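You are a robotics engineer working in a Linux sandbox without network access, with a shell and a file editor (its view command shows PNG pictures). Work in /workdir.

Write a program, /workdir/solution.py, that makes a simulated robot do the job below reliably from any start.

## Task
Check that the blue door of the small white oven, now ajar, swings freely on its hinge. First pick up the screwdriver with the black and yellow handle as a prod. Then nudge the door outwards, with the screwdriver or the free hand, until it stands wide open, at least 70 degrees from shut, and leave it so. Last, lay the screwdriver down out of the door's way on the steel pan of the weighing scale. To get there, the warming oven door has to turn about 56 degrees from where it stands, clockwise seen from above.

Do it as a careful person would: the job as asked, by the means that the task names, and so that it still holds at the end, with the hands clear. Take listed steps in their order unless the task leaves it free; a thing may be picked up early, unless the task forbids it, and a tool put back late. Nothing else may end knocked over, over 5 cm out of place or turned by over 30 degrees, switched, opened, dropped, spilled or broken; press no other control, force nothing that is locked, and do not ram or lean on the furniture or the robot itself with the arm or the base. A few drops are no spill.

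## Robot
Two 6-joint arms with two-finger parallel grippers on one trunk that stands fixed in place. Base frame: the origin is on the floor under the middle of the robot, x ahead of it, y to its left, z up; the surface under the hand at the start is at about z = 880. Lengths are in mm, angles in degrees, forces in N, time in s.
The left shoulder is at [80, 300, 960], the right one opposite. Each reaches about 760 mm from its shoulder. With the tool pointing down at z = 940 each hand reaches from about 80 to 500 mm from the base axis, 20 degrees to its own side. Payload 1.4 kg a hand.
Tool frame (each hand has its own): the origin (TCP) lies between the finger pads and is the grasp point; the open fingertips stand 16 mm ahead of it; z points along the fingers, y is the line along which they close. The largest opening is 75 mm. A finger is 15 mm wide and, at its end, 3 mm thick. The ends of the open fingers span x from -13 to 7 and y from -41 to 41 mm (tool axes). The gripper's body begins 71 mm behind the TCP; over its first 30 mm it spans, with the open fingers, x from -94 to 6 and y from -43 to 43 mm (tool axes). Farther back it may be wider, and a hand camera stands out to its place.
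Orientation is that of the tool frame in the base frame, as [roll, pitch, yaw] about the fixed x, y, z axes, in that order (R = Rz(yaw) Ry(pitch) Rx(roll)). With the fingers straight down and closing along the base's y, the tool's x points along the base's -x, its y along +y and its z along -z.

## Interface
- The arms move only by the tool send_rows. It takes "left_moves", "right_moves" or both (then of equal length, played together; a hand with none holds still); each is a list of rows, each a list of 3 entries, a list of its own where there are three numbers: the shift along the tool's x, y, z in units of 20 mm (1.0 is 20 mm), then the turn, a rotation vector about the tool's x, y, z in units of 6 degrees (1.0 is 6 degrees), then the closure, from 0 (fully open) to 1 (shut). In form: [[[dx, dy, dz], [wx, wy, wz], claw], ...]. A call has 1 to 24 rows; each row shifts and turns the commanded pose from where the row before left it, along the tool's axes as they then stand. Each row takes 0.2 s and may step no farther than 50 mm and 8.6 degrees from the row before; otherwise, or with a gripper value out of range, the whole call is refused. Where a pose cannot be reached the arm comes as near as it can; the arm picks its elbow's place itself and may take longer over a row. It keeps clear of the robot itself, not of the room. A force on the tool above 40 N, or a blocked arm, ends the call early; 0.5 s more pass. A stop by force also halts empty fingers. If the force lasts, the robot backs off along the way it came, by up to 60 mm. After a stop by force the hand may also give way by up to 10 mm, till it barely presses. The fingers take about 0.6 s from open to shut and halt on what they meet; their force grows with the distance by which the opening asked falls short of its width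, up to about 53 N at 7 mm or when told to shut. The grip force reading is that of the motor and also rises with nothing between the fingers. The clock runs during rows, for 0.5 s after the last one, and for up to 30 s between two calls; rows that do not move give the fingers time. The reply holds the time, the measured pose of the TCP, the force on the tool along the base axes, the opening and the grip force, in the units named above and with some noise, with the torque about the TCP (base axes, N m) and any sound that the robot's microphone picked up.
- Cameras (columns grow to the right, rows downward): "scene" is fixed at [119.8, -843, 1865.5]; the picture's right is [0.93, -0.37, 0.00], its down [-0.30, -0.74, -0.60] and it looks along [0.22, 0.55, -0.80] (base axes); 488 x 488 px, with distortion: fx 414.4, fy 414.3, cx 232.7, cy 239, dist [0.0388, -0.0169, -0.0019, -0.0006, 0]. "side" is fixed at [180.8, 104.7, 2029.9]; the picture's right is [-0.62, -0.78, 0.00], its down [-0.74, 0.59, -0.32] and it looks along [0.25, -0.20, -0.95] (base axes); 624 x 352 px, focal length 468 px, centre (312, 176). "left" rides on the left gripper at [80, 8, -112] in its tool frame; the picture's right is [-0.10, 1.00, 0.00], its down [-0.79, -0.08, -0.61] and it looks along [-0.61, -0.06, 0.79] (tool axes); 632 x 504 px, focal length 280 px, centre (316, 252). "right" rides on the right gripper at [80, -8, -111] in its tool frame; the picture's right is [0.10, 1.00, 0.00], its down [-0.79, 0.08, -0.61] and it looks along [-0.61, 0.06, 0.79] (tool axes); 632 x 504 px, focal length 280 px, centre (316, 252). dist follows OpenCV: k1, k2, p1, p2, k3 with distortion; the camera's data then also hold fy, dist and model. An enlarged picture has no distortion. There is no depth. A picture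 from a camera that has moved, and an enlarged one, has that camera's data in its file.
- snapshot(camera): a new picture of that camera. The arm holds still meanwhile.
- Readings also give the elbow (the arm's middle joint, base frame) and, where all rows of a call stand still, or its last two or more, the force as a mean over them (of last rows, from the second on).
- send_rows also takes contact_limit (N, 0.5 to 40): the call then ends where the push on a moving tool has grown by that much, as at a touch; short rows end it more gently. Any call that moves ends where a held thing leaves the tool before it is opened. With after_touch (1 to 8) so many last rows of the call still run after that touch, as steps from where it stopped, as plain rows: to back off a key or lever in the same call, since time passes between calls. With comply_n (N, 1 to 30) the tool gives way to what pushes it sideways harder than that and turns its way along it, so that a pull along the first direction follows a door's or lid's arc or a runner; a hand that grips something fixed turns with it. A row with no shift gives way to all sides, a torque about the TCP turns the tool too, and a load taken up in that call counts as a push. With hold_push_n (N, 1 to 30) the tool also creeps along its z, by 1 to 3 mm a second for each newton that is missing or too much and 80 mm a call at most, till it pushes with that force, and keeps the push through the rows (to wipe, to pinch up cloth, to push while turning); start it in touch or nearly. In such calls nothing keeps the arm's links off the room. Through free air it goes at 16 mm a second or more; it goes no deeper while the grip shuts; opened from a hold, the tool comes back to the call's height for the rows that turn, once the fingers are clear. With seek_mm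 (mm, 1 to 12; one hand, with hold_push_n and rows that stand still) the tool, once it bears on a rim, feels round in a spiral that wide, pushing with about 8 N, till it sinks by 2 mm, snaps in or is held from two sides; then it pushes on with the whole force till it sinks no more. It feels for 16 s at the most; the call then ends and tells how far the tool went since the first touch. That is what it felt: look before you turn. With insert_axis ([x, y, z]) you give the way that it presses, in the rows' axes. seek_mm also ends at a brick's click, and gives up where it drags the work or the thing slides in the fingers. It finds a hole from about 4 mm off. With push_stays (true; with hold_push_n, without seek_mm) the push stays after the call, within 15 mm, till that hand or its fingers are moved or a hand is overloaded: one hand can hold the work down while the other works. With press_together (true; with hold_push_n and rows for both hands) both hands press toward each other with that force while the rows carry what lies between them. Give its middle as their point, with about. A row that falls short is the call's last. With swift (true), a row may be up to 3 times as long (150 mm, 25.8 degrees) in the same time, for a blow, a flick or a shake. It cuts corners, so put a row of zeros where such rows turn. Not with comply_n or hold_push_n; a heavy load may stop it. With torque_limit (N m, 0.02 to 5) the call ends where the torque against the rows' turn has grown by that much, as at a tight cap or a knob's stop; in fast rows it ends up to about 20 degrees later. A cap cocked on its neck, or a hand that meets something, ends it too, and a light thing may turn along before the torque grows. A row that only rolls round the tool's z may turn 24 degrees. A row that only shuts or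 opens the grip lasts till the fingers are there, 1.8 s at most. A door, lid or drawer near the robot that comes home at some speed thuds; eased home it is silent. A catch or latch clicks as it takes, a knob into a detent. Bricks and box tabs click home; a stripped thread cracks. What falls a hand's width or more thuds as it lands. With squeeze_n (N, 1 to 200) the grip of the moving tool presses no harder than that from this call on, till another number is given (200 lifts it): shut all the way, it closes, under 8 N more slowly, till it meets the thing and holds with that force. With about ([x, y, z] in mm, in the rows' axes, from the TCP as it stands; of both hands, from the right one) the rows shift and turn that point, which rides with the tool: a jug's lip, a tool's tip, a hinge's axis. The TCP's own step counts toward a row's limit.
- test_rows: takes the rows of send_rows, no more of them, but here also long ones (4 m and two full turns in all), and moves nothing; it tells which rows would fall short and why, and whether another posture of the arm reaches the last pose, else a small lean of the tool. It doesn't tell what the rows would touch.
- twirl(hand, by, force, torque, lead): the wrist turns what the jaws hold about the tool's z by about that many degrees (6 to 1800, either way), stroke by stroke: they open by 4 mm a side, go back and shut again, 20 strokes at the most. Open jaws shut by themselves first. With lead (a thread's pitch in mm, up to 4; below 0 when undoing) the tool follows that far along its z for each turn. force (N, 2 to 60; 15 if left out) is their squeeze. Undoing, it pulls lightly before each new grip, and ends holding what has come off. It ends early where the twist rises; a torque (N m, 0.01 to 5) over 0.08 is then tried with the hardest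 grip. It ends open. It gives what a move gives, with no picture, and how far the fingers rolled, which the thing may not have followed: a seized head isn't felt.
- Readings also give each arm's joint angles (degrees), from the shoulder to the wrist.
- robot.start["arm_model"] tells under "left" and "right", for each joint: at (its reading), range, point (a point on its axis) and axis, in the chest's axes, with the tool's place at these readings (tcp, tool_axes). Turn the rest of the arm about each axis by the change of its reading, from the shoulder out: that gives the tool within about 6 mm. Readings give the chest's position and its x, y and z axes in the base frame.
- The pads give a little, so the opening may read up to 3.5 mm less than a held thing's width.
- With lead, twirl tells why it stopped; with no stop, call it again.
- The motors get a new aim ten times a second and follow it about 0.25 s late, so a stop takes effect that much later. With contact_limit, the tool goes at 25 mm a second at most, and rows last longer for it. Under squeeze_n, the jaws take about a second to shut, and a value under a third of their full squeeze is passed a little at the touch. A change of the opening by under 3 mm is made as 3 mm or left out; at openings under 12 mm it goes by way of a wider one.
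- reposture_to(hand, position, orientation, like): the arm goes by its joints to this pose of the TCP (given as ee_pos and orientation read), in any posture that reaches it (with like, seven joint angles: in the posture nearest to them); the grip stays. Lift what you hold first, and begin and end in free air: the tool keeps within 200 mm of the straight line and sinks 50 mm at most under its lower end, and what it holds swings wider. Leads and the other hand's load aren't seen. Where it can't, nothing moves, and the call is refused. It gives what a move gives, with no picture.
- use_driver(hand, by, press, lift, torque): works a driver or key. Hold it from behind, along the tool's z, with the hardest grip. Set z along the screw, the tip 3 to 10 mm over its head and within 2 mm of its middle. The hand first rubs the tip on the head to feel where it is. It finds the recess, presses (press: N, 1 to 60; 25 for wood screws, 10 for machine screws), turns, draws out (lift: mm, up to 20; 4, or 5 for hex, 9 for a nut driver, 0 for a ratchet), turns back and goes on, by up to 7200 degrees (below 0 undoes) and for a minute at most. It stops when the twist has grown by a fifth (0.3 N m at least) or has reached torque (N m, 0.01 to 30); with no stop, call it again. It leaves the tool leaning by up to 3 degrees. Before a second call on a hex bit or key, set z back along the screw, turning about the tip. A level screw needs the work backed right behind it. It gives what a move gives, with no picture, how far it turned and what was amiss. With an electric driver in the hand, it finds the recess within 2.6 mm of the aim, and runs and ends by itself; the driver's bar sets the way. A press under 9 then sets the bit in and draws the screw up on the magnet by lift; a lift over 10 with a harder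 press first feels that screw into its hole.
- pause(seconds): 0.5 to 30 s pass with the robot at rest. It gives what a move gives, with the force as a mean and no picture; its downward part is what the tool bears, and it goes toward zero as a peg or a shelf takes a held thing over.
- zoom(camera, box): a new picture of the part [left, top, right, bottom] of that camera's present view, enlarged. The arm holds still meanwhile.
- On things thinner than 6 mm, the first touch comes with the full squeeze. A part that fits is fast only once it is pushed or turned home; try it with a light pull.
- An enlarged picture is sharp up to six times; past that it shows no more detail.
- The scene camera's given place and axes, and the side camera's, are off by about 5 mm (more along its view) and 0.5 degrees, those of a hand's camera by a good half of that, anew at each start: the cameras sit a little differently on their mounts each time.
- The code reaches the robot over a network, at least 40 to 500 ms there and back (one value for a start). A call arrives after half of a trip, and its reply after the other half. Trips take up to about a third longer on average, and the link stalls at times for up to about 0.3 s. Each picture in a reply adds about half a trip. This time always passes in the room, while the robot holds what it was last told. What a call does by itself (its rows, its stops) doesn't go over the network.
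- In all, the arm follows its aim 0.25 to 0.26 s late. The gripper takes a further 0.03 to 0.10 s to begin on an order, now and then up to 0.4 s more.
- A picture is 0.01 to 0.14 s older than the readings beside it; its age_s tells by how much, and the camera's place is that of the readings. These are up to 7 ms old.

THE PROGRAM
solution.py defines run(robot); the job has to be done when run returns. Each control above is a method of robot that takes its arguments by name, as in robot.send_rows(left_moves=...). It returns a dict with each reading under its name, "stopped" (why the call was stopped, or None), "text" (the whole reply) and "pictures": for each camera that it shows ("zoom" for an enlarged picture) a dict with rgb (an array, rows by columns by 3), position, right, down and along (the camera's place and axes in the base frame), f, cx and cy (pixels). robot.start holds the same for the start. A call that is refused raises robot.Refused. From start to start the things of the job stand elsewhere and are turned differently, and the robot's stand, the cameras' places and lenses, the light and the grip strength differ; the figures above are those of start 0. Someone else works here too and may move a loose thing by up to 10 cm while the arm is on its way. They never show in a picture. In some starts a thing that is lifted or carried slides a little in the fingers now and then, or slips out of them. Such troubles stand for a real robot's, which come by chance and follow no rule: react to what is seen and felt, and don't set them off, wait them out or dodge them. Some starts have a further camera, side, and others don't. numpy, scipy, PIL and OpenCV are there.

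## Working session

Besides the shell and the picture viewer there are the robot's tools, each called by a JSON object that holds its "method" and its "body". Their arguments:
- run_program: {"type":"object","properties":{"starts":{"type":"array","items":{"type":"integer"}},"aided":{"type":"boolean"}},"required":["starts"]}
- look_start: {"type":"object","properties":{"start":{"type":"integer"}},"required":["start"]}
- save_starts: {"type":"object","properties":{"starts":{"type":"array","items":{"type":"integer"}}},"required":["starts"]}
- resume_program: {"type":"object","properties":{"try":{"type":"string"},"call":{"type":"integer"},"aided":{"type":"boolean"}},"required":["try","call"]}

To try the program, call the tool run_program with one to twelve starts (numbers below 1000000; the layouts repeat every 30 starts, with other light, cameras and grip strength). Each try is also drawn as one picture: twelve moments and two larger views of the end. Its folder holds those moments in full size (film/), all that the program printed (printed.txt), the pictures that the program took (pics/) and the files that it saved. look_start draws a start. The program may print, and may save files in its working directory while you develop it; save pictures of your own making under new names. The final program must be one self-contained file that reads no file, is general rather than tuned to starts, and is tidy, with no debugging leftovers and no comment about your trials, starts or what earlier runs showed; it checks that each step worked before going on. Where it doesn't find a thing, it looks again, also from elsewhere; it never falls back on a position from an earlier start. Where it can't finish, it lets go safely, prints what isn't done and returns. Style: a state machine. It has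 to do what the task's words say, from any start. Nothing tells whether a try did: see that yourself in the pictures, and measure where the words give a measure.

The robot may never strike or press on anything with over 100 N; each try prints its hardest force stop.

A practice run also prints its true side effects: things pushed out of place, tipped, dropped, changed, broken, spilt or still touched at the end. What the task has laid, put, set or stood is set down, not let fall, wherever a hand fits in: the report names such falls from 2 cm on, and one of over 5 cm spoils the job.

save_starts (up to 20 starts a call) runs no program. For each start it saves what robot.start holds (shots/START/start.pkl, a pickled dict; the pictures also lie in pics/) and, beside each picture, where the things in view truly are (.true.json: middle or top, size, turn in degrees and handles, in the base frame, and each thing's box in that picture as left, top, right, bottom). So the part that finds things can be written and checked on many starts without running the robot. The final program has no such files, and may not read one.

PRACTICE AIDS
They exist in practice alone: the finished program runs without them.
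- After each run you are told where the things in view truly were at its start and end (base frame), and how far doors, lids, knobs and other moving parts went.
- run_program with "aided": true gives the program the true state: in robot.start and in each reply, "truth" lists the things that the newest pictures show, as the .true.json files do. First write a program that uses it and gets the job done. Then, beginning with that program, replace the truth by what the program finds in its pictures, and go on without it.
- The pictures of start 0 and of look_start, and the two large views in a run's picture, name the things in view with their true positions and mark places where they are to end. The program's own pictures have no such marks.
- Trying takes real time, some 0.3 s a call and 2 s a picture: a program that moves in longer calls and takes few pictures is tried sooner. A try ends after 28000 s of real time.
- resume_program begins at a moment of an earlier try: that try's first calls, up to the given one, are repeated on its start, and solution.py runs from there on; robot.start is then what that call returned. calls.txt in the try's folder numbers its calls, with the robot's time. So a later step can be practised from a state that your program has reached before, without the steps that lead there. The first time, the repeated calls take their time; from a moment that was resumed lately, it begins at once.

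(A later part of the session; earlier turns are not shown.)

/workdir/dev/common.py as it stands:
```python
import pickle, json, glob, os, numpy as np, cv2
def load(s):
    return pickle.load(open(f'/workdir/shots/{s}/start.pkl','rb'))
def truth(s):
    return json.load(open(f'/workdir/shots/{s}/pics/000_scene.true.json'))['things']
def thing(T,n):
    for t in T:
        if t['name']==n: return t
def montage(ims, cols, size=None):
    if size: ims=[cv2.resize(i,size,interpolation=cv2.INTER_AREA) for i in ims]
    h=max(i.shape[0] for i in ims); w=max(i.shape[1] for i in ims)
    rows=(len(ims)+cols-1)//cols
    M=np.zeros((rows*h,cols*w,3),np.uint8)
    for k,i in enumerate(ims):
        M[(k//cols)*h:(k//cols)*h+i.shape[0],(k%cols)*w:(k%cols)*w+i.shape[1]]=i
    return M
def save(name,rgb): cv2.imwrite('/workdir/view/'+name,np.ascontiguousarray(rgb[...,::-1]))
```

```bash
cd /workdir/dev; cat >> common.py <<'E'
def alltruth(s):
    out={}
    for f in glob.glob(f'/workdir/shots/{s}/pics/*.true.json'):
        for t in json.load(open(f))['things']: out.setdefault(t['name'],t)
    return out
def ovenframe(s):
    T=alltruth(s);do=T['warming oven door'];P=np.array(do['pivot'][:2],float)
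    c=np.array(do['centre'][:2])-P
    a=np.degrees(np.arctan2(c[1],c[0]))+do['now']; a=np.radians(round(a/5)*5)
    return P,a
E
python3 -c "
from common import *
names=set()
for s in range(30):
    T=alltruth(s);P,a=ovenframe(s);u=np.array([np.cos(a),np.sin(a)]);n=np.array([u[1],-u[0]])
    f=lambda p:'(%4.0f,%4.0f)'%((np.array(p[:2])-P)@u,(np.array(p[:2])-P)@n)
    sd=T['flat screwdriver'];pan=T['parts scale pan']
    print(s,'Rsh',f([60,-300]),'handle',f(sd['handles'][0]),'yaw %4.0f'%((sd['yaw']-np.degrees(a)+180)%360-180),'reach %.0f'%np.hypot(sd['handles'][0][0]-60,sd['handles'][0][1]+300),'pan',f(pan['top']),'%.0f'%np.hypot(pan['top'][0]-60,pan['top'][1]+300),'door',f(T['warming oven door']['centre']))
    for k,t in T.items():
        if k not in names:
            names.add(k); print('      ',k,f(t.get('centre',t.get('top'))),t.get('size'),t.get('foot_top_z'),[f(h) for h in t.get('handles',[])])
"
```

```text
0 Rsh ( 699, 463) handle ( 438, 114) yaw   23 reach 436 pan ( 780,  97) 375 door ( 146,  86)
       flat screwdriver ( 494,  91) [214.0, 34.0, 31.0] [880.0, 911.0] ['( 438, 114)']
       warming oven door ( 146,  86) None None ['( 239, 195)']
       parts scale pan ( 780,  97) [270.0, 280.0] None []
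       scale power key ( 839, 276) None None ['( 839, 276)']
       parts scale ( 779, 132) [360.0, 300.0, 50.0] [880.0, 930.0] []
       scale tare key ( 890, 276) None None ['( 890, 276)']
       skirted relay (1010, 188) [28.0, 28.0, 46.0] [880.0, 926.0] []
       relay tester (1080,  33) [170.0, 130.0, 62.0] [880.0, 942.0] []
       red reject bin ( 799,-178) [150.0, 235.0, 125.0] [880.0, 1005.0] ['( 685,-179)']
       warming oven dial ( 395,  23) None None ['( 395,  25)']
       middle checking bench drawer (1080,  50) None None ['(1079, 252)']
       left checking bench drawer ( 408,  50) None None ['( 407, 252)']
1 Rsh ( 750, 464) handle ( 443,  85) yaw   11 reach 488 pan ( 780,  35) 430 door ( 147,  86)
       relay test key (1080,  94) None None ['(1080,  94)']
2 Rsh ( 750, 464) handle ( 436, 173) yaw  108 reach 427 pan ( 780,  59) 406 door ( 147,  86)
3 Rsh ( 750, 464) handle ( 457, 216) yaw   76 reach 383 pan ( 779, -47) 511 door ( 147,  86)
4 Rsh ( 699, 463) handle ( 528, 136) yaw   92 reach 370 pan ( 779,  25) 445 door ( 146,  86)
5 Rsh ( 780, 658) handle ( 324,  94) yaw  -14 reach 725 pan ( 741, -17) 676 door ( 147,  86)
6 Rsh ( 700, 513) handle ( 463, 136) yaw  -32 reach 445 pan ( 780,  83) 438 door ( 148,  86)
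7 Rsh ( 750, 464) handle ( 558, 136) yaw  179 reach 379 pan ( 780, -62) 526 door ( 147,  86)
8 Rsh ( 650, 463) handle ( 548, 179) yaw   88 reach 302 pan ( 780,  90) 395 door ( 147,  85)
9 Rsh ( 750, 464) handle ( 484,  75) yaw  159 reach 471 pan ( 742, -16) 480 door ( 147,  86)
10 Rsh ( 699, 463) handle ( 513,  76) yaw -116 reach 430 pan ( 780,  37) 433 door ( 146,  86)
11 Rsh ( 750, 464) handle ( 391, 151) yaw   24 reach 476 pan ( 780,   9) 456 door ( 147,  86)
12 Rsh ( 750, 464) handle ( 421, 205) yaw   21 reach 418 pan ( 783,  81) 385 door ( 147,  86)
13 Rsh ( 750, 513) handle ( 449,  98) yaw   -4 reach 512 pan ( 780, 104) 411 door ( 146,  86)
14 Rsh ( 800, 463) handle ( 438, 246) yaw   98 reach 422 pan ( 781,  23) 441 door ( 147,  85)
15 Rsh ( 650, 463) handle ( 450, 144) yaw  128 reach 377 pan ( 780, 103) 383 door ( 147,  85)
16 Rsh ( 750, 464) handle ( 438,  38) yaw    4 reach 527 pan ( 780, -56) 521 door ( 147,  86)
17 Rsh ( 699, 463) handle ( 449, 100) yaw -108 reach 441 pan ( 745, -17) 482 door ( 146,  86)
18 Rsh ( 750, 513) handle ( 561, 141) yaw -165 reach 417 pan ( 780, 104) 411 door ( 146,  86)
       tool battery pack (1260, 178) [48.0, 54.0, 88.0] [880.0, 968.0] []
19 Rsh ( 650, 463) handle ( 444, 100) yaw  -19 reach 417 pan ( 781,  98) 388 door ( 147,  85)
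20 Rsh ( 750, 464) handle ( 458, 187) yaw  118 reach 402 pan ( 783,  81) 385 door ( 147,  86)
21 Rsh ( 800, 463) handle ( 336,  87) yaw  -33 reach 597 pan ( 780,  40) 423 door ( 147,  85)
22 Rsh ( 699, 463) handle ( 455,  42) yaw  168 reach 486 pan ( 752, -17) 483 door ( 146,  86)
23 Rsh ( 699, 463) handle ( 416, 221) yaw  100 reach 372 pan ( 752, -17) 483 door ( 146,  86)
24 Rsh ( 650, 463) handle ( 483,  59) yaw  -59 reach 438 pan ( 781,  44) 439 door ( 147,  85)
25 Rsh ( 699, 463) handle ( 511, 104) yaw -155 reach 405 pan ( 779,  71) 400 door ( 146,  86)
26 Rsh ( 600, 464) handle ( 419, 175) yaw  106 reach 341 pan ( 780,  46) 455 door ( 147,  86)
27 Rsh ( 750, 464) handle ( 399, 158) yaw   96 reach 465 pan ( 746, -16) 480 door ( 147,  86)
28 Rsh ( 750, 513) handle ( 400, 110) yaw    3 reach 534 pan ( 779,  75) 439 door ( 146,  86)
29 Rsh ( 699, 463) handle ( 517, 105) yaw   65 reach 402 pan ( 779, -55) 524 door ( 146,  86)
```

```bash
cd /workdir/dev; cat > exp_base.py <<'E'
import numpy as np, cv2, pickle
from scipy.spatial.transform import Rotation as Ro
np.set_printoptions(precision=1,suppress=True,linewidth=200)
def rx(a):
    c,s=np.cos(np.radians(a)),np.sin(np.radians(a));return np.array([[1,0,0],[0,c,-s],[0,s,c]])
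def ry(a):
    c,s=np.cos(np.radians(a)),np.sin(np.radians(a));return np.array([[c,0,s],[0,1,0],[-s,0,c]])
def rz(a):
    c,s=np.cos(np.radians(a)),np.sin(np.radians(a));return np.array([[c,-s,0],[s,c,0],[0,0,1]])
R0=np.array([[0,0,1],[0,1,0],[-1,0,0.]])
def fk(q,side=-1):
    R=rz(q[0]);p=np.array([60,300*side,960.])+R@[20,0,0]
    R=R@ry(q[1]);p=p+R@[0,0,264];R=R@ry(q[2]-90);p=p+R@[245,0,60];R=R@ry(q[3]);p=p+R@[74,0,0]
    R=R@rz(90-q[4])@rx(q[5])@R0
    return p+R@[44,0,166.3],R
def pose(r,h='right'):
    return np.array(r[h+'_ee_pos']),Ro.from_euler('xyz',r[h+'_orientation'],degrees=True).as_matrix()
def joints(r,h='right'):
    q=np.array(r[h+'_joint angles']);return q[[0,1,3,4,5,6]]
def tool(yaw,tilt,roll=0):
    return rz(yaw)@ry(90-tilt)@rx(roll)@R0
class Arm:
    def __init__(s,robot,h='right'):
        s.robot=robot;s.h=h;s.r=robot.start;s.p,s.R=pose(s.r,h);s.claw=0;s.log=[]
    def go(s,p,R,step=30,astep=6,rest=2,**kw):
        p=np.array(p,float)
        rv=Ro.from_matrix(s.R.T@R).as_rotvec(degrees=True)
        n=int(max(1,np.ceil(np.linalg.norm(p-s.p)/step),np.ceil(np.linalg.norm(rv)/astep)))
        rows=[];Rc=s.R
        for i in range(n):
            rows.append([list(map(float,Rc.T@(p-s.p)/n/20)),list(map(float,rv/n/6)),s.claw]);Rc=Rc@Ro.from_rotvec(rv/n,degrees=True).as_matrix()
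        rows+=[[[0,0,0],[0,0,0],s.claw]]*rest
        for i in range(0,len(rows),24):
            s.r=s.robot.send_rows(**{s.h+'_moves':rows[i:i+24]},**kw)
            if s.r['stopped']: print('STOP',s.r['stopped']);break
        s.p,s.R=p,R
        s.report()
        return s.r
    def report(s):
        pm,Rm=pose(s.r,s.h);q=joints(s.r,s.h)
        print('t',s.r['t'],'cmd',s.p,'err',pm-s.p,'rot',Ro.from_matrix(Rm@s.R.T).as_rotvec(degrees=True),'q',q,'fk',fk(q)[0]-pm,'F',s.r[s.h+'_ft_force'],'w',s.r[s.h+'_grip_width'],list(s.r.get('pictures',{})))
    def snap(s,cam,tag=''):
        r=s.robot.snapshot(camera=cam);s.log.append((tag,r));return r
    def zoom(s,cam,box,tag=''):
        r=s.robot.zoom(camera=cam,box=[int(b) for b in box]);s.log.append((tag,r));return r
    def dump(s): pickle.dump(s.log,open('log.pkl','wb'))
def proj(c,P):
    d=np.array(P,float)-c['position'];z=d@c['along']
    return np.array([c['cx']+c['f']*(d@c['right'])/z,c['cy']+c['f']*(d@c['down'])/z])
E
cat exp_base.py > ../solution.py; cat >> ../solution.py <<'E'
def run(robot):
    a=Arm(robot);S=robot.start['pictures']
    r=a.zoom('scene',[0,0,244,244],'oven');print(r['text']);print({k:{x:(y if x!='rgb' else y.shape) for x,y in v.items()} for k,v in r['pictures'].items()})
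    u=proj(S['scene'],[450,-306,895]);a.zoom('scene',[u[0]-45,u[1]-45,u[0]+45,u[1]+45],'sd')
    r=a.go(a.p+[0,0,150],a.R);print(r['text'])
    a.go([330,-330,1080],tool(0,30));a.snap('right','look1')
    u=proj(S['scene'],[300,-330,1130]);a.zoom('scene',[u[0]-90,u[1]-90,u[0]+90,u[1]+90],'hand')
    u=proj(S['side'],[300,-330,1130]);a.zoom('side',[u[0]-60,u[1]-60,u[0]+60,u[1]+60],'hand')
    a.go([400,-300,1030],tool(0,0));a.snap('right','look2')
    u=proj(S['scene'],[350,-300,1130]);a.zoom('scene',[u[0]-90,u[1]-90,u[0]+90,u[1]+90],'hand')
    a.go([430,-290,1030],tool(0,0,70));a.snap('right','look3')
    u=proj(S['scene'],[400,-300,1130]);a.zoom('scene',[u[0]-90,u[1]-90,u[0]+90,u[1]+90],'hand')
    a.go([460,-260,960],tool(0,0,70));a.snap('right','look4')
    a.go([460,-260,960],tool(0,0,70))
    a.go([460,-260,1050],tool(0,20,0))
    a.go([400,-100,1050],tool(25,60,0));a.snap('right','look5')
    a.go([560,-20,1000],tool(25,80,0));a.snap('right','look6')
    u=proj(S['scene'],[500,-50,1040]);a.zoom('scene',[u[0]-90,u[1]-90,u[0]+90,u[1]+90],'hand')
    u=proj(S['side'],[500,-50,1040]);a.zoom('side',[u[0]-60,u[1]-60,u[0]+60,u[1]+60],'hand')
    a.dump()
E
```

```text
(no output)
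```

{"method": "run_program", "body": {"starts": [12], "aided": true}}

```text
start 12: the program ran to its end; ended at 11 s after 23 calls; force stops 0; side effects: none; picture: runs/003_start12/film.png
truly, at the start (base frame, mm): flat screwdriver middle [450.0, -306.0, 895.0], turned -114.0 degrees; warming oven door middle [753.0, -141.0, 1037.0], turned to 30.0 degrees (shut 0.0, open 100.0); parts scale pan top [307.0, -595.0, 930.0], turned 134.0 degrees; scale tare key middle [103.0, -542.0, 914.0], slid to -0.0 (shut 0.0, open 2.0); parts scale middle [283.0, -570.0, 905.0], turned 134.0 degrees; left checking bench drawer middle [594.0, -351.0, 757.0], slid to 0.0 (shut 0.0, open 465.0); warming oven dial middle [623.0, -361.0, 985.0], turned to 0.0 degrees (shut 0.0, open 135.0); skirted relay middle [71.0, -679.0, 903.0], turned 135.0 degrees
truly, at the end (base frame, mm): flat screwdriver middle [450.0, -306.0, 895.0], turned -114.0 degrees; warming oven door middle [753.0, -141.0, 1037.0], turned to 30.0 degrees (shut 0.0, open 100.0); parts scale pan top [307.0, -595.0, 930.0], turned 134.0 degrees; scale power key middle [139.0, -507.0, 914.0], slid to -0.0 (shut 0.0, open 2.0); parts scale middle [283.0, -570.0, 905.0], turned 134.0 degrees; scale tare key middle [103.0, -542.0, 914.0], slid to -0.0 (shut 0.0, open 2.0); left checking bench drawer middle [594.0, -351.0, 757.0], slid to 0.0 (shut 0.0, open 465.0); warming oven dial middle [623.0, -361.0, 985.0], turned to 0.0 degrees (shut 0.0, open 135.0)
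truly, parts that move: warming oven door turns from 0 (shut) to 100 (open) degrees: 30 at the start, 30 to 30 on the way, 30 at the end; scale tare key slides from 0 (shut) to 2 (open) mm: -0 at the start, -0 to -0 on the way, -0 at the end; left checking bench drawer slides from 0 (shut) to 465 (open) mm: 0 at the start, 0 to 0 on the way, 0 at the end; warming oven dial turns from 0 (shut) to 135 (open) degrees: 0 at the start, 0 to 0 on the way, 0 at the end; scale power key slides from 0 (shut) to 2 (open) mm: -0 at the start, -0 to -0 on the way, -0 at the end
'f': 1147.6, 'cx': 465.2, 'cy': 477.2, 'age_s': 0.031, 'rgb': (488, 488, 3)}}
t 1.0 cmd [ 241.8 -303.2 1024.2] err [  -0.2    0.5 -150.2] rot [0.1 0.  0.1] q [  0.9 -50.9 163.4  28.9  87.7 -16. ] fk [-0.   0.1 -0.3] F [1.7, 0.1, -1.2] w 74.9 []
t: 1.0
left_ee_pos: [249.1, 314.3, 880.9]
left_orientation: [166.2, 39.1, 160.2]
left_ft_force: [-0.3, 0.2, -0.8]
left_wrist_torque: [0.01, -0.04, -0.01]
left_grip_width: 74.9
left_grip_force: 0.1
left_joint angles: [0.0, -51.4, 0.0, 163.2, 27.2, 91.0, -15.3]
left_elbow: [-126.0, 299.9, 1124.8]
right_ee_pos: [241.6, -302.7, 874.0]
right_orientation: [-169.7, 37.5, -158.8]
right_ft_force: [1.7, 0.1, -1.2]
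right_wrist_torque: [0.02, -0.08, 0.0]
right_grip_width: 74.9
right_grip_force: 0.1
right_joint angles: [0.9, -50.9, 0.0, 163.4, 28.9, 87.7, -16.0]
right_elbow: [-125.0, -302.9, 1125.9]
right hand out of reach, approached as far as the arm can: row 1 (row 1: the arm would meet the robot's body; short by 30.0 mm and 0.0 degrees)
right joints allow a turn about the tool's z of: [0.0, -70.0]
chest position: [0.1, 0.0, 960.0]
chest axes: [[1.0, 0.0, 0.0], [0.0, 1.0, 0.0], [0.0, 0.0, 1.0]]
t 1.8 cmd [ 330. -330. 1080.] err [ -88.4   27.3 -205.9] rot [-7.1 -9.  15.4] q [  0.9 -50.9 163.4  28.9  87.7 -16. ] fk [-0.   0.1 -0.4] F [1.0, -0.4, -0.3] w 74.9 []
t 3.0 cmd [ 400. -300. 1030.] err [-158.4   -2.7 -155.9] rot [ -2.9 -38.7  17. ] q [  0.9 -50.9 163.4  28.9  87.7 -16. ] fk [-0.   0.1 -0.4] F [0.7, -0.2, -0.7] w 74.9 []
t 4.0 cmd [ 430. -290. 1030.] err [-188.4  -12.7 -155.9] rot [-27.  -33.   84.1] q [  0.9 -50.9 163.4  28.9  87.7 -16. ] fk [-0.   0.1 -0.4] F [0.1, -0.2, 0.3] w 74.9 []
t 5.0 cmd [ 460. -260.  960.] err [-216.1  -40.7  -86.6] rot [-27.2 -33.1  84.1] q [  1.9 -50.3 163.5  27.9  88.3 -15.4] fk [-0.   0.1  0. ] F [-0.4, -2.1, 2.2] w 74.9 []
t 6.2 cmd [ 460. -260.  960.] err [-216.1  -40.7  -86.7] rot [-27.2 -33.1  84.1] q [  1.9 -50.3 163.5  27.9  88.3 -15.4] fk [-0.   0.1  0.1] F [-0.4, -1.7, 2.2] w 74.9 []
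t 8.6 cmd [ 460. -260. 1050.] err [-247.8  -45.7 -137.9] rot [-19.5 -28.3  57.8] q [-12.1 -74.  160.1  54.1  67.2 -68.7] fk [0.  0.3 0.1] F [1.9, 2.3, -3.1] w 74.9 []
t 9.4 cmd [ 400. -100. 1050.] err [-187.8 -205.7 -137.8] rot [-37.6  -0.4  23.1] q [-12.1 -74.  160.1  54.1  67.2 -68.7] fk [0.  0.3 0. ] F [1.9, 1.9, -4.4] w 74.9 []
t 10.9 cmd [ 560.  -20. 1000.] err [-284.9 -238.1 -136.9] rot [-43.1   7.2  20.9] q [  4.3 -51.9 174.8   7.7  69.2 -54.4] fk [ 0.1 -0.   0.1] F [-0.2, -2.1, 1.7] w 74.9 []
```

```bash
cd /workdir; ls runs/003_start12 runs/003_start12/*/ | head -70; cat runs/003_start12/calls.txt | head -8; head -c 1800 runs/003_start12/printed.txt; cd dev; python3 -c "
from common import *
L=pickle.load(open('../runs/003_start12/log.pkl','rb'))
ims=[]
for t,r in L:
    for k,p in r['pictures'].items(): print(t,k,p['rgb'].shape,p['f'],p['cx'],p['cy'],p['along'])
g=lambda i:list(L[i][1]['pictures'].values())[0]['rgb']
save('m.png',montage([g(0),g(1),g(3),g(4)],4,(488,488)))
"
```

```text
runs/003_start12:
calls.txt
film
film.png
log.pkl
pics
printed.txt
solution.py

runs/003_start12/film/:
00_0s.png
01_0s.png
02_5s.png
03_5s.png
04_5s.png
05_5s.png
06_11s.png
07_11s.png
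08_11s.png
09_11s.png
10_11s.png
11_11s.png

runs/003_start12/pics/:
000_left.json
000_left.png
000_right.json
000_right.png
000_scene.json
000_scene.png
000_side.json
000_side.png
001_zoom.json
001_zoom.png
002_zoom.json
002_zoom.png
005_right.json
005_right.png
006_zoom.json
006_zoom.png
007_zoom.json
007_zoom.png
009_right.json
009_right.png
010_zoom.json
010_zoom.png
012_right.json
012_right.png
013_zoom.json
013_zoom.png
015_right.json
015_right.png
020_right.json
020_right.png
023_right.json
023_right.png
024_zoom.json
024_zoom.png
025_zoom.json
025_zoom.png
1 0.1 s zoom
2 0.2 s zoom
3 1.0 s send_rows
4 1.8 s send_rows
5 1.9 s snapshot
6 2.0 s zoom
7 2.1 s zoom
8 3.0 s send_rows
2.01 times; it has an f, cx and cy of its own
{'zoom': {'position': array([ 124.4,  634.7, 2108.4]), 'right': array([-0.9, -0.4,  0. ]), 'down': array([-0.3,  0.8, -0.6]), 'along': array([ 0.2, -0.5, -0.8]), 'f': 1147.6, 'cx': 465.2, 'cy': 477.2, 'age_s': 0.031, 'rgb': (488, 488, 3)}}
t 1.0 cmd [ 241.8 -303.2 1024.2] err [  -0.2    0.5 -150.2] rot [0.1 0.  0.1] q [  0.9 -50.9 163.4  28.9  87.7 -16. ] fk [-0.   0.1 -0.3] F [1.7, 0.1, -1.2] w 74.9 []
t: 1.0
left_ee_pos: [249.1, 314.3, 880.9]
left_orientation: [166.2, 39.1, 160.2]
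left_ft_force: [-0.3, 0.2, -0.8]
left_wrist_torque: [0.01, -0.04, -0.01]
left_grip_width: 74.9
left_grip_force: 0.1
left_joint angles: [0.0, -51.4, 0.0, 163.2, 27.2, 91.0, -15.3]
left_elbow: [-126.0, 299.9, 1124.8]
right_ee_pos: [241.6, -302.7, 874.0]
right_orientation: [-169.7, 37.5, -158.8]
right_ft_force: [1.7, 0.1, -1.2]
right_wrist_torque: [0.02, -0.08, 0.0]
right_grip_width: 74.9
right_grip_force: 0.1
right_joint angles: [0.9, -50.9, 0.0, 163.4, 28.9, 87.7, -16.0]
right_elbow: [-125.0, -302.9, 1125.9]
right hand out of reach, approached as far as the arm can: row 1 (row 1: the arm would meet the robot's body; short by 30.0 mm and 0.0 degrees)
right joints allow a turn about the tool's z of: [0.0, -70.0]
chest position: [0.1, 0.0, 960.0]
chest axes: [[1.0, 0.0, 0.0], [0.0, 1.0, 0.0], [0.0, 0.0, 1.0]]
t 1.8 cmd [ 330. -330. 1080.] err [ -88.4   27.3 -205.9] rot [-7.1 -9.  15.4] q [  0.9 -50.9 163.4  28.9  87.7 -16. ] fk [-0.   0.1 -0.4] F [1.0, -0.4, -0.3] w 74.9 []
t 3.0 cmd [ 400. -300. 1030.] err [-158.4   -2.7 -155.9] rot [ -2.9 -38.7  17. ] q [  0.9 -50.9 163.4  28.9  87.7 -16. ] fk [-0.   0.1 -0.4] F [0.7, -0.2, -0.7] w 74.9 []
t 4.0 cmd [ 430. -290. 1030.] err [-188.4  -12.7 -155.9] rot [-27.  -33.   84.1] q [  0.9 -50.9 163.4  28.9  8oven zoom (488, 488, 3) 1147.6 465.2 477.2 [ 0.2169 -0.5208 -0.8257]
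sd zoom (488, 488, 3) 3094.9 128.4 515.0 [ 0.2169 -0.5208 -0.8257]
look1 right (504, 632, 3) 279.6 316.0 252.0 [ 0.928   0.2723 -0.2541]
hand zoom (488, 488, 3) 1551.0 7.2 519.6 [ 0.2169 -0.5208 -0.8257]
hand zoom (352, 624, 3) 866.4 156.5 343.2 [ 0.0266 -0.1739 -0.9844]
look2 right (504, 632, 3) 279.6 316.0 252.0 [ 0.928   0.2723 -0.254 ]
hand zoom (488, 488, 3) 1548.8 72.4 511.2 [ 0.2169 -0.5208 -0.8257]
look3 right (504, 632, 3) 279.6 316.0 252.0 [ 0.928   0.2723 -0.254 ]
hand zoom (488, 488, 3) 1548.1 126.6 527.1 [ 0.2169 -0.5208 -0.8257]
look4 right (504, 632, 3) 279.6 316.0 252.0 [ 0.9288  0.274  -0.2495]
look5 right (504, 632, 3) 279.6 316.0 252.0 [ 0.6158  0.7371 -0.2786]
look6 right (504, 632, 3) 279.6 316.0 252.0 [ 0.5564  0.8213 -0.1259]
hand zoom (488, 488, 3) 1548.1 343.1 289.7 [ 0.2169 -0.5208 -0.8257]
hand zoom (352, 624, 3) 866.4 370.7 111.5 [ 0.0266 -0.1739 -0.9844]
```

View /workdir/view/m.png

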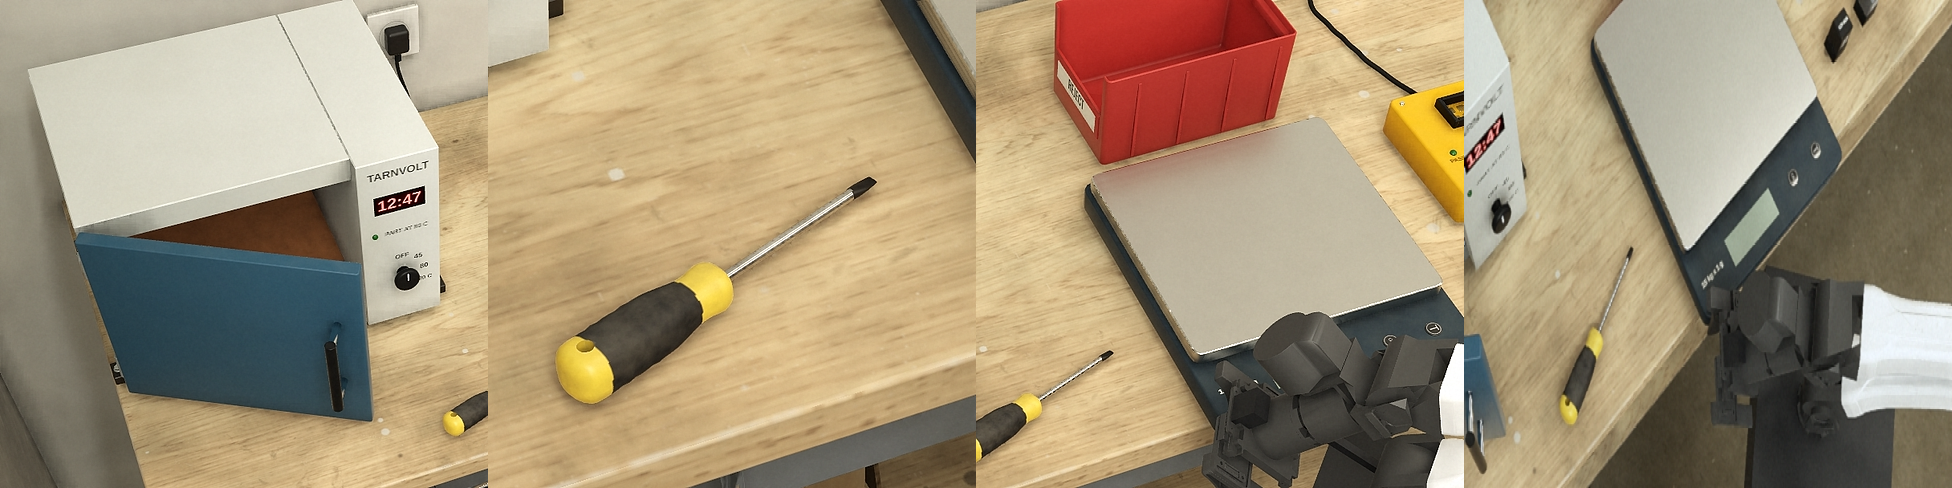

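```bash
cd /workdir/dev; cat exp_base.py > ../solution.py; cat >> ../solution.py <<'E'
def test(a,p,R):
    rv=Ro.from_matrix(a.R.T@R).as_rotvec(degrees=True)
    return a.robot.test_rows(right_moves=[[list(map(float,a.R.T@(np.array(p)-a.p)/20)),list(map(float,rv/6)),0]])
def run(robot):
    a=Arm(robot);S=robot.start['pictures']
    if a.p[2]<900:
        r=test(a,a.p+[0,0,100],a.R);print(r)
        for d in [[20,0,20],[20,0,60],[10,0,60],[40,0,100],[0,30,60],[0,-30,60]]:
            print(d,test(a,a.p+d,a.R)['text'])
        for t in [-20,20]:
            print(t,test(a,a.p+[0,0,50],ry(t)@a.R)['text'])
        return
    a.go(a.p+[0,0,100],a.R)
    a.go([330,-330,1080],tool(0,30));a.snap('right','look1')
    a.go([400,-300,1030],tool(0,0));a.snap('right','look2')
    u=proj(S['scene'],[350,-300,1100]);a.zoom('scene',[u[0]-70,u[1]-70,u[0]+70,u[1]+70],'hand')
    u=proj(S['side'],[350,-300,1100]);a.zoom('side',[u[0]-60,u[1]-60,u[0]+60,u[1]+60],'hand')
    a.go([430,-330,1030],tool(0,0,70));a.snap('right','look3')
    u=proj(S['scene'],[430,-330,1100]);a.zoom('scene',[u[0]-70,u[1]-70,u[0]+70,u[1]+70],'hand')
    u=proj(S['side'],[430,-330,1100]);a.zoom('side',[u[0]-60,u[1]-60,u[0]+60,u[1]+60],'hand')
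    a.go([460,-350,960],tool(0,0,70));a.snap('right','look4')
    a.go([460,-350,960],tool(0,0,70))
    a.go([430,-300,1050],tool(0,20,0))
    a.go([400,-100,1050],tool(25,60,0));a.snap('right','look5')
    a.go([520,50,1000],tool(35,80,0));a.snap('right','look6')
    u=proj(S['scene'],[450,0,1040]);a.zoom('scene',[u[0]-60,u[1]-60,u[0]+60,u[1]+60],'hand')
    u=proj(S['side'],[450,0,1040]);a.zoom('side',[u[0]-60,u[1]-60,u[0]+60,u[1]+60],'hand')
    a.dump()
E
```

```text
(no output)
```

{"method": "run_program", "body": {"starts": [12,0], "aided": true}}

```text
start 12: the program ran to its end; ended at 1 s after 9 calls; force stops 0; side effects: scale is still touched; picture: runs/004_start12/film.png
truly, at the start (base frame, mm): flat screwdriver middle [450.0, -306.0, 895.0], turned -114.0 degrees; warming oven door middle [753.0, -141.0, 1037.0], turned to 30.0 degrees (shut 0.0, open 100.0); parts scale pan top [307.0, -595.0, 930.0], turned 134.0 degrees; scale tare key middle [103.0, -542.0, 914.0], slid to -0.0 (shut 0.0, open 2.0); parts scale middle [283.0, -570.0, 905.0], turned 134.0 degrees; left checking bench drawer middle [594.0, -351.0, 757.0], slid to 0.0 (shut 0.0, open 465.0); warming oven dial middle [623.0, -361.0, 985.0], turned to 0.0 degrees (shut 0.0, open 135.0); skirted relay middle [71.0, -679.0, 903.0], turned 135.0 degrees
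truly, at the end (base frame, mm): flat screwdriver middle [450.0, -306.0, 895.0], turned -114.0 degrees; warming oven door middle [753.0, -141.0, 1037.0], turned to 30.0 degrees (shut 0.0, open 100.0); parts scale pan top [307.0, -595.0, 930.0], turned 134.0 degrees; scale tare key middle [103.0, -542.0, 914.0], slid to -0.0 (shut 0.0, open 2.0); parts scale middle [283.0, -570.0, 905.0], turned 134.0 degrees; left checking bench drawer middle [594.0, -351.0, 757.0], slid to 0.0 (shut 0.0, open 465.0); warming oven dial middle [623.0, -361.0, 985.0], turned to 0.0 degrees (shut 0.0, open 135.0); skirted relay middle [71.0, -679.0, 903.0], turned 135.0 degrees
truly, parts that move: warming oven door turns from 0 (shut) to 100 (open) degrees: 30 at the start, 30 to 30 on the way, 30 at the end; scale tare key slides from 0 (shut) to 2 (open) mm: -0 at the start, -0 to -0 on the way, -0 at the end; left checking bench drawer slides from 0 (shut) to 465 (open) mm: 0 at the start, 0 to 0 on the way, 0 at the end; warming oven dial turns from 0 (shut) to 135 (open) degrees: 0 at the start, 0 to 0 on the way, 0 at the end
0.0], 'size': [270.0, 280.0], 'yaw': 134.0}, {'name': 'scale tare key', 'centre': [103.0, -542.0, 914.0], 'handles': [[103.0, -542.0, 915.0]], 'moves': 'slides', 'axis': [0.0, 0.0, -1.0], 'now': -0.0, 'shut_open': [0.0, 2.0]}, {'name': 'parts scale', 'centre': [283.0, -570.0, 905.0], 'size': [360.0, 300.0, 50.0], 'yaw': 134.0, 'tilt': 0, 'foot_top_z': [880.0, 930.0]}, {'name': 'left checking bench drawer', 'centre': [594.0, -351.0, 757.0], 'handles': [[451.0, -208.0, 778.0]], 'moves': 'slides', 'axis': [-0.71, 0.71, 0.0], 'now': 0.0, 'shut_open': [0.0, 465.0]}, {'name': 'warming oven dial', 'centre': [623.0, -361.0, 985.0], 'handles': [[620.0, -358.0, 985.0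]], 'moves': 'turns', 'axis': [0.71, -0.71, 0.0], 'pivot': [633.0, -371.0, 985.0], 'now': 0.0, 'shut_open': [0.0, 135.0]}, {'name': 'skirted relay', 'centre': [71.0, -679.0, 903.0], 'size': [28.0, 28.0, 46.0], 'yaw': 135.0, 'tilt': 0, 'foot_top_z': [880.0, 926.0]}], 'pictures': {}}
[20, 0, 20] right hand would fall short: row 1 (row 1: the arm would meet the robot's body; short by 26.0 mm and 0.0 degrees; another posture of the arm reaches the last pose)
[20, 0, 60] right hand would fall short: row 1 (row 1: the arm would meet the robot's body; short by 62.0 mm and 0.0 degrees; another posture of the arm reaches the last pose)
[10, 0, 60] right hand would fall short: row 1 (row 1: the arm would meet the robot's body; short by 60.0 mm and 0.0 degrees; another posture of the arm reaches the last pose)
[40, 0, 100] right hand would fall short: row 1 (row 1: the arm would meet the robot's body; short by 107.0 mm and 0.0 degrees; another posture of the arm reaches the last pose)
[0, 30, 60] right hand would fall short: row 1 (row 1: the arm would meet the robot's body; short by 68.0 mm and 0.0 degrees; no clear posture reaches the last pose from here; it does with the tool turned by [5.0, 13.0, 5.0] degrees about the base axes)
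[0, -30, 60] right hand would fall short: row 1 (row 1: the arm would meet the robot's body; short by 65.0 mm and 0.0 degrees; another posture of the arm reaches the last pose)
-20 right hand would fall short: row 1 (row 1: the arm would meet the robot's body; short by 29.0 mm and 12.0 degrees; no clear posture reaches the last pose from here; it does with the tool turned by [3.0, 13.0, 6.0] degrees about the base axes)
20 right hand would fall short: row 1 (row 1: the arm would meet the robot's body; short by 50.0 mm and 20.0 degrees; another posture of the arm reaches the last pose)

start 0: the program ran to its end; ended at 25 s after 21 calls; force stops 0; side effects: none; picture: runs/004_start0/film.png
truly, at the start (base frame, mm): flat screwdriver middle [469.0, -418.0, 895.0], turned -112.0 degrees; warming oven door middle [718.0, -176.0, 1037.0], turned to 30.0 degrees (shut 0.0, open 100.0); parts scale pan top [262.0, -616.0, 930.0], turned 135.0 degrees; scale power key middle [93.0, -531.0, 914.0], slid to -0.0 (shut 0.0, open 2.0); parts scale middle [238.0, -591.0, 905.0], turned 135.0 degrees; scale tare key middle [57.0, -567.0, 914.0], slid to -0.0 (shut 0.0, open 2.0); skirted relay middle [35.0, -714.0, 903.0], turned 135.0 degrees; skirted relay middle [-14.0, -764.0, 903.0], turned 135.0 degrees; relay tester middle [95.0, -873.0, 911.0], turned 135.0 degrees; red reject bin middle [443.0, -824.0, 942.0], turned 135.0 degrees; warming oven dial middle [587.0, -396.0, 985.0], turned to 0.0 degrees (shut 0.0, open 135.0); middle checking bench drawer middle [83.0, -861.0, 757.0], slid to 0.0 (shut 0.0, open 465.0); left checking bench drawer middle [558.0, -386.0, 757.0], slid to 0.0 (shut 0.0, open 465.0)
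truly, at the end (base frame, mm): flat screwdriver middle [458.0, -413.0, 895.0], turned -119.0 degrees; warming oven door middle [718.0, -176.0, 1037.0], turned to 30.0 degrees (shut 0.0, open 100.0); parts scale pan top [262.0, -616.0, 930.0], turned 135.0 degrees; warming oven dial middle [587.0, -396.0, 985.0], turned to 0.0 degrees (shut 0.0, open 135.0)
truly, parts that move: warming oven door turns from 0 (shut) to 100 (open) degrees: 30 at the start, 30 to 30 on the way, 30 at the end; scale power key slides from 0 (shut) to 2 (open) mm: -0 at the start, -0 to -0 on the way, -0 at the end; scale tare key slides from 0 (shut) to 2 (open) mm: -0 at the start, -0 to -0 on the way, -0 at the end; warming oven dial turns from 0 (shut) to 135 (open) degrees: 0 at the start, 0 to 0 on the way, 0 at the end; middle checking bench drawer slides from 0 (shut) to 465 (open) mm: 0 at the start, 0 to 0 on the way, 0 at the end; left checking bench drawer slides from 0 (shut) to 465 (open) mm: 0 at the start, 0 to 0 on the way, 0 at the end
t 1.2 cmd [ 182.6 -523.5 1080.2] err [  0.8   0.1 -49.4] rot [-0.1 -0.1 -0.1] q [-53.3   3.1  89.9  87.7  89.8 -53.1] fk [-0.1  0.1 -0.2] F [-1.4, 3.2, -2.7] w 75.0 []
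t 4.1 cmd [ 330. -330. 1080.] err [  0.6   2.8 -49.8] rot [-0.1  0.3  0.3] q [ -6.9 -16.8 109.6  57.7  86.5  -6.2] fk [-0.3 -0.1 -0.2] F [1.1, -0.9, 2.1] w 75.0 []
t 6.6 cmd [ 400. -300. 1030.] err [ -1.2  -0.1 -46.5] rot [ 0.2 -0.5  0.1] q [-0.1 24.5 73.7 81.3 89.8 -0.2] fk [-0.2 -0.1  0.5] F [-4.7, -0.6, -2.7] w 75.0 []
t 10.8 cmd [ 430. -330. 1030.] err [  0.3   2.1 -48.1] rot [-0.2  0.   0.5] q [-10.1  27.3  70.1  82.6  90.3  59.4] fk [-0.2 -0.4  0.1] F [0.5, 0.0, -0.2] w 75.0 []
t 13.2 cmd [ 460. -350.  960.] err [ -0.3   2.7 -39.2] rot [-0.1 -1.   0.1] q [-12.2  34.2  73.4  71.5  89.9  57.8] fk [-0.4 -0.6  0.1] F [-1.7, 1.4, 1.6] w 75.0 []
t 14.7 cmd [ 460. -350.  960.] err [ -0.4   2.6 -39.2] rot [-0.1 -1.   0.1] q [-12.2  34.2  73.4  71.5  89.9  57.8] fk [-0.3 -0.5  0.1] F [-1.7, 2.2, 1.9] w 75.0 []
t 18.4 cmd [ 430. -300. 1050.] err [  2.2  -2.2 -49.2] rot [-0.2  0.7 -0.8] q [-0.2 13.9 84.  62.8 90.4  0.5] fk [ 0.   0.1 -0.1] F [3.7, -0.1, 2.7] w 75.0 []
t 21.1 cmd [ 400. -100. 1050.] err [  2.    1.5 -46.6] rot [-0.1  0.5  0.1] q [ 32.9 -11.6 128.    4.3  96.7   4.1] fk [-0.2  0.3 -0. ] F [2.3, 0.8, 1.1] w 75.0 []
t 23.8 cmd [ 520.   50. 1000.] err [ -1.1  -5.5 -46.6] rot [-0.1  0.2 -0.6] q [ 37.8  28.2 112.9 -40.9  93.4   0.7] fk [ 0.2 -0.2  0.5] F [-2.9, -3.0, 1.8] w 75.0 []
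```

```bash
cd /workdir/dev; python3 -c "
from common import *
L=pickle.load(open('../runs/004_start0/log.pkl','rb'))
g=lambda i:list(L[i][1]['pictures'].values())[0]['rgb']
print([(i,t,list(r['pictures'])) for i,(t,r) in enumerate(L)])
br=lambda im:(255*(im/255.)**0.6).astype(np.uint8)
save('m.png',montage([br(g(i)) for i in [2,5,10,3,6,11]]+[g(i) for i in [0,4,9]],3))
"
```

```text
[(0, 'look1', ['right']), (1, 'look2', ['right']), (2, 'hand', ['zoom']), (3, 'hand', ['zoom']), (4, 'look3', ['right']), (5, 'hand', ['zoom']), (6, 'hand', ['zoom']), (7, 'look4', ['right']), (8, 'look5', ['right']), (9, 'look6', ['right']), (10, 'hand', ['zoom']), (11, 'hand', ['zoom'])]
```

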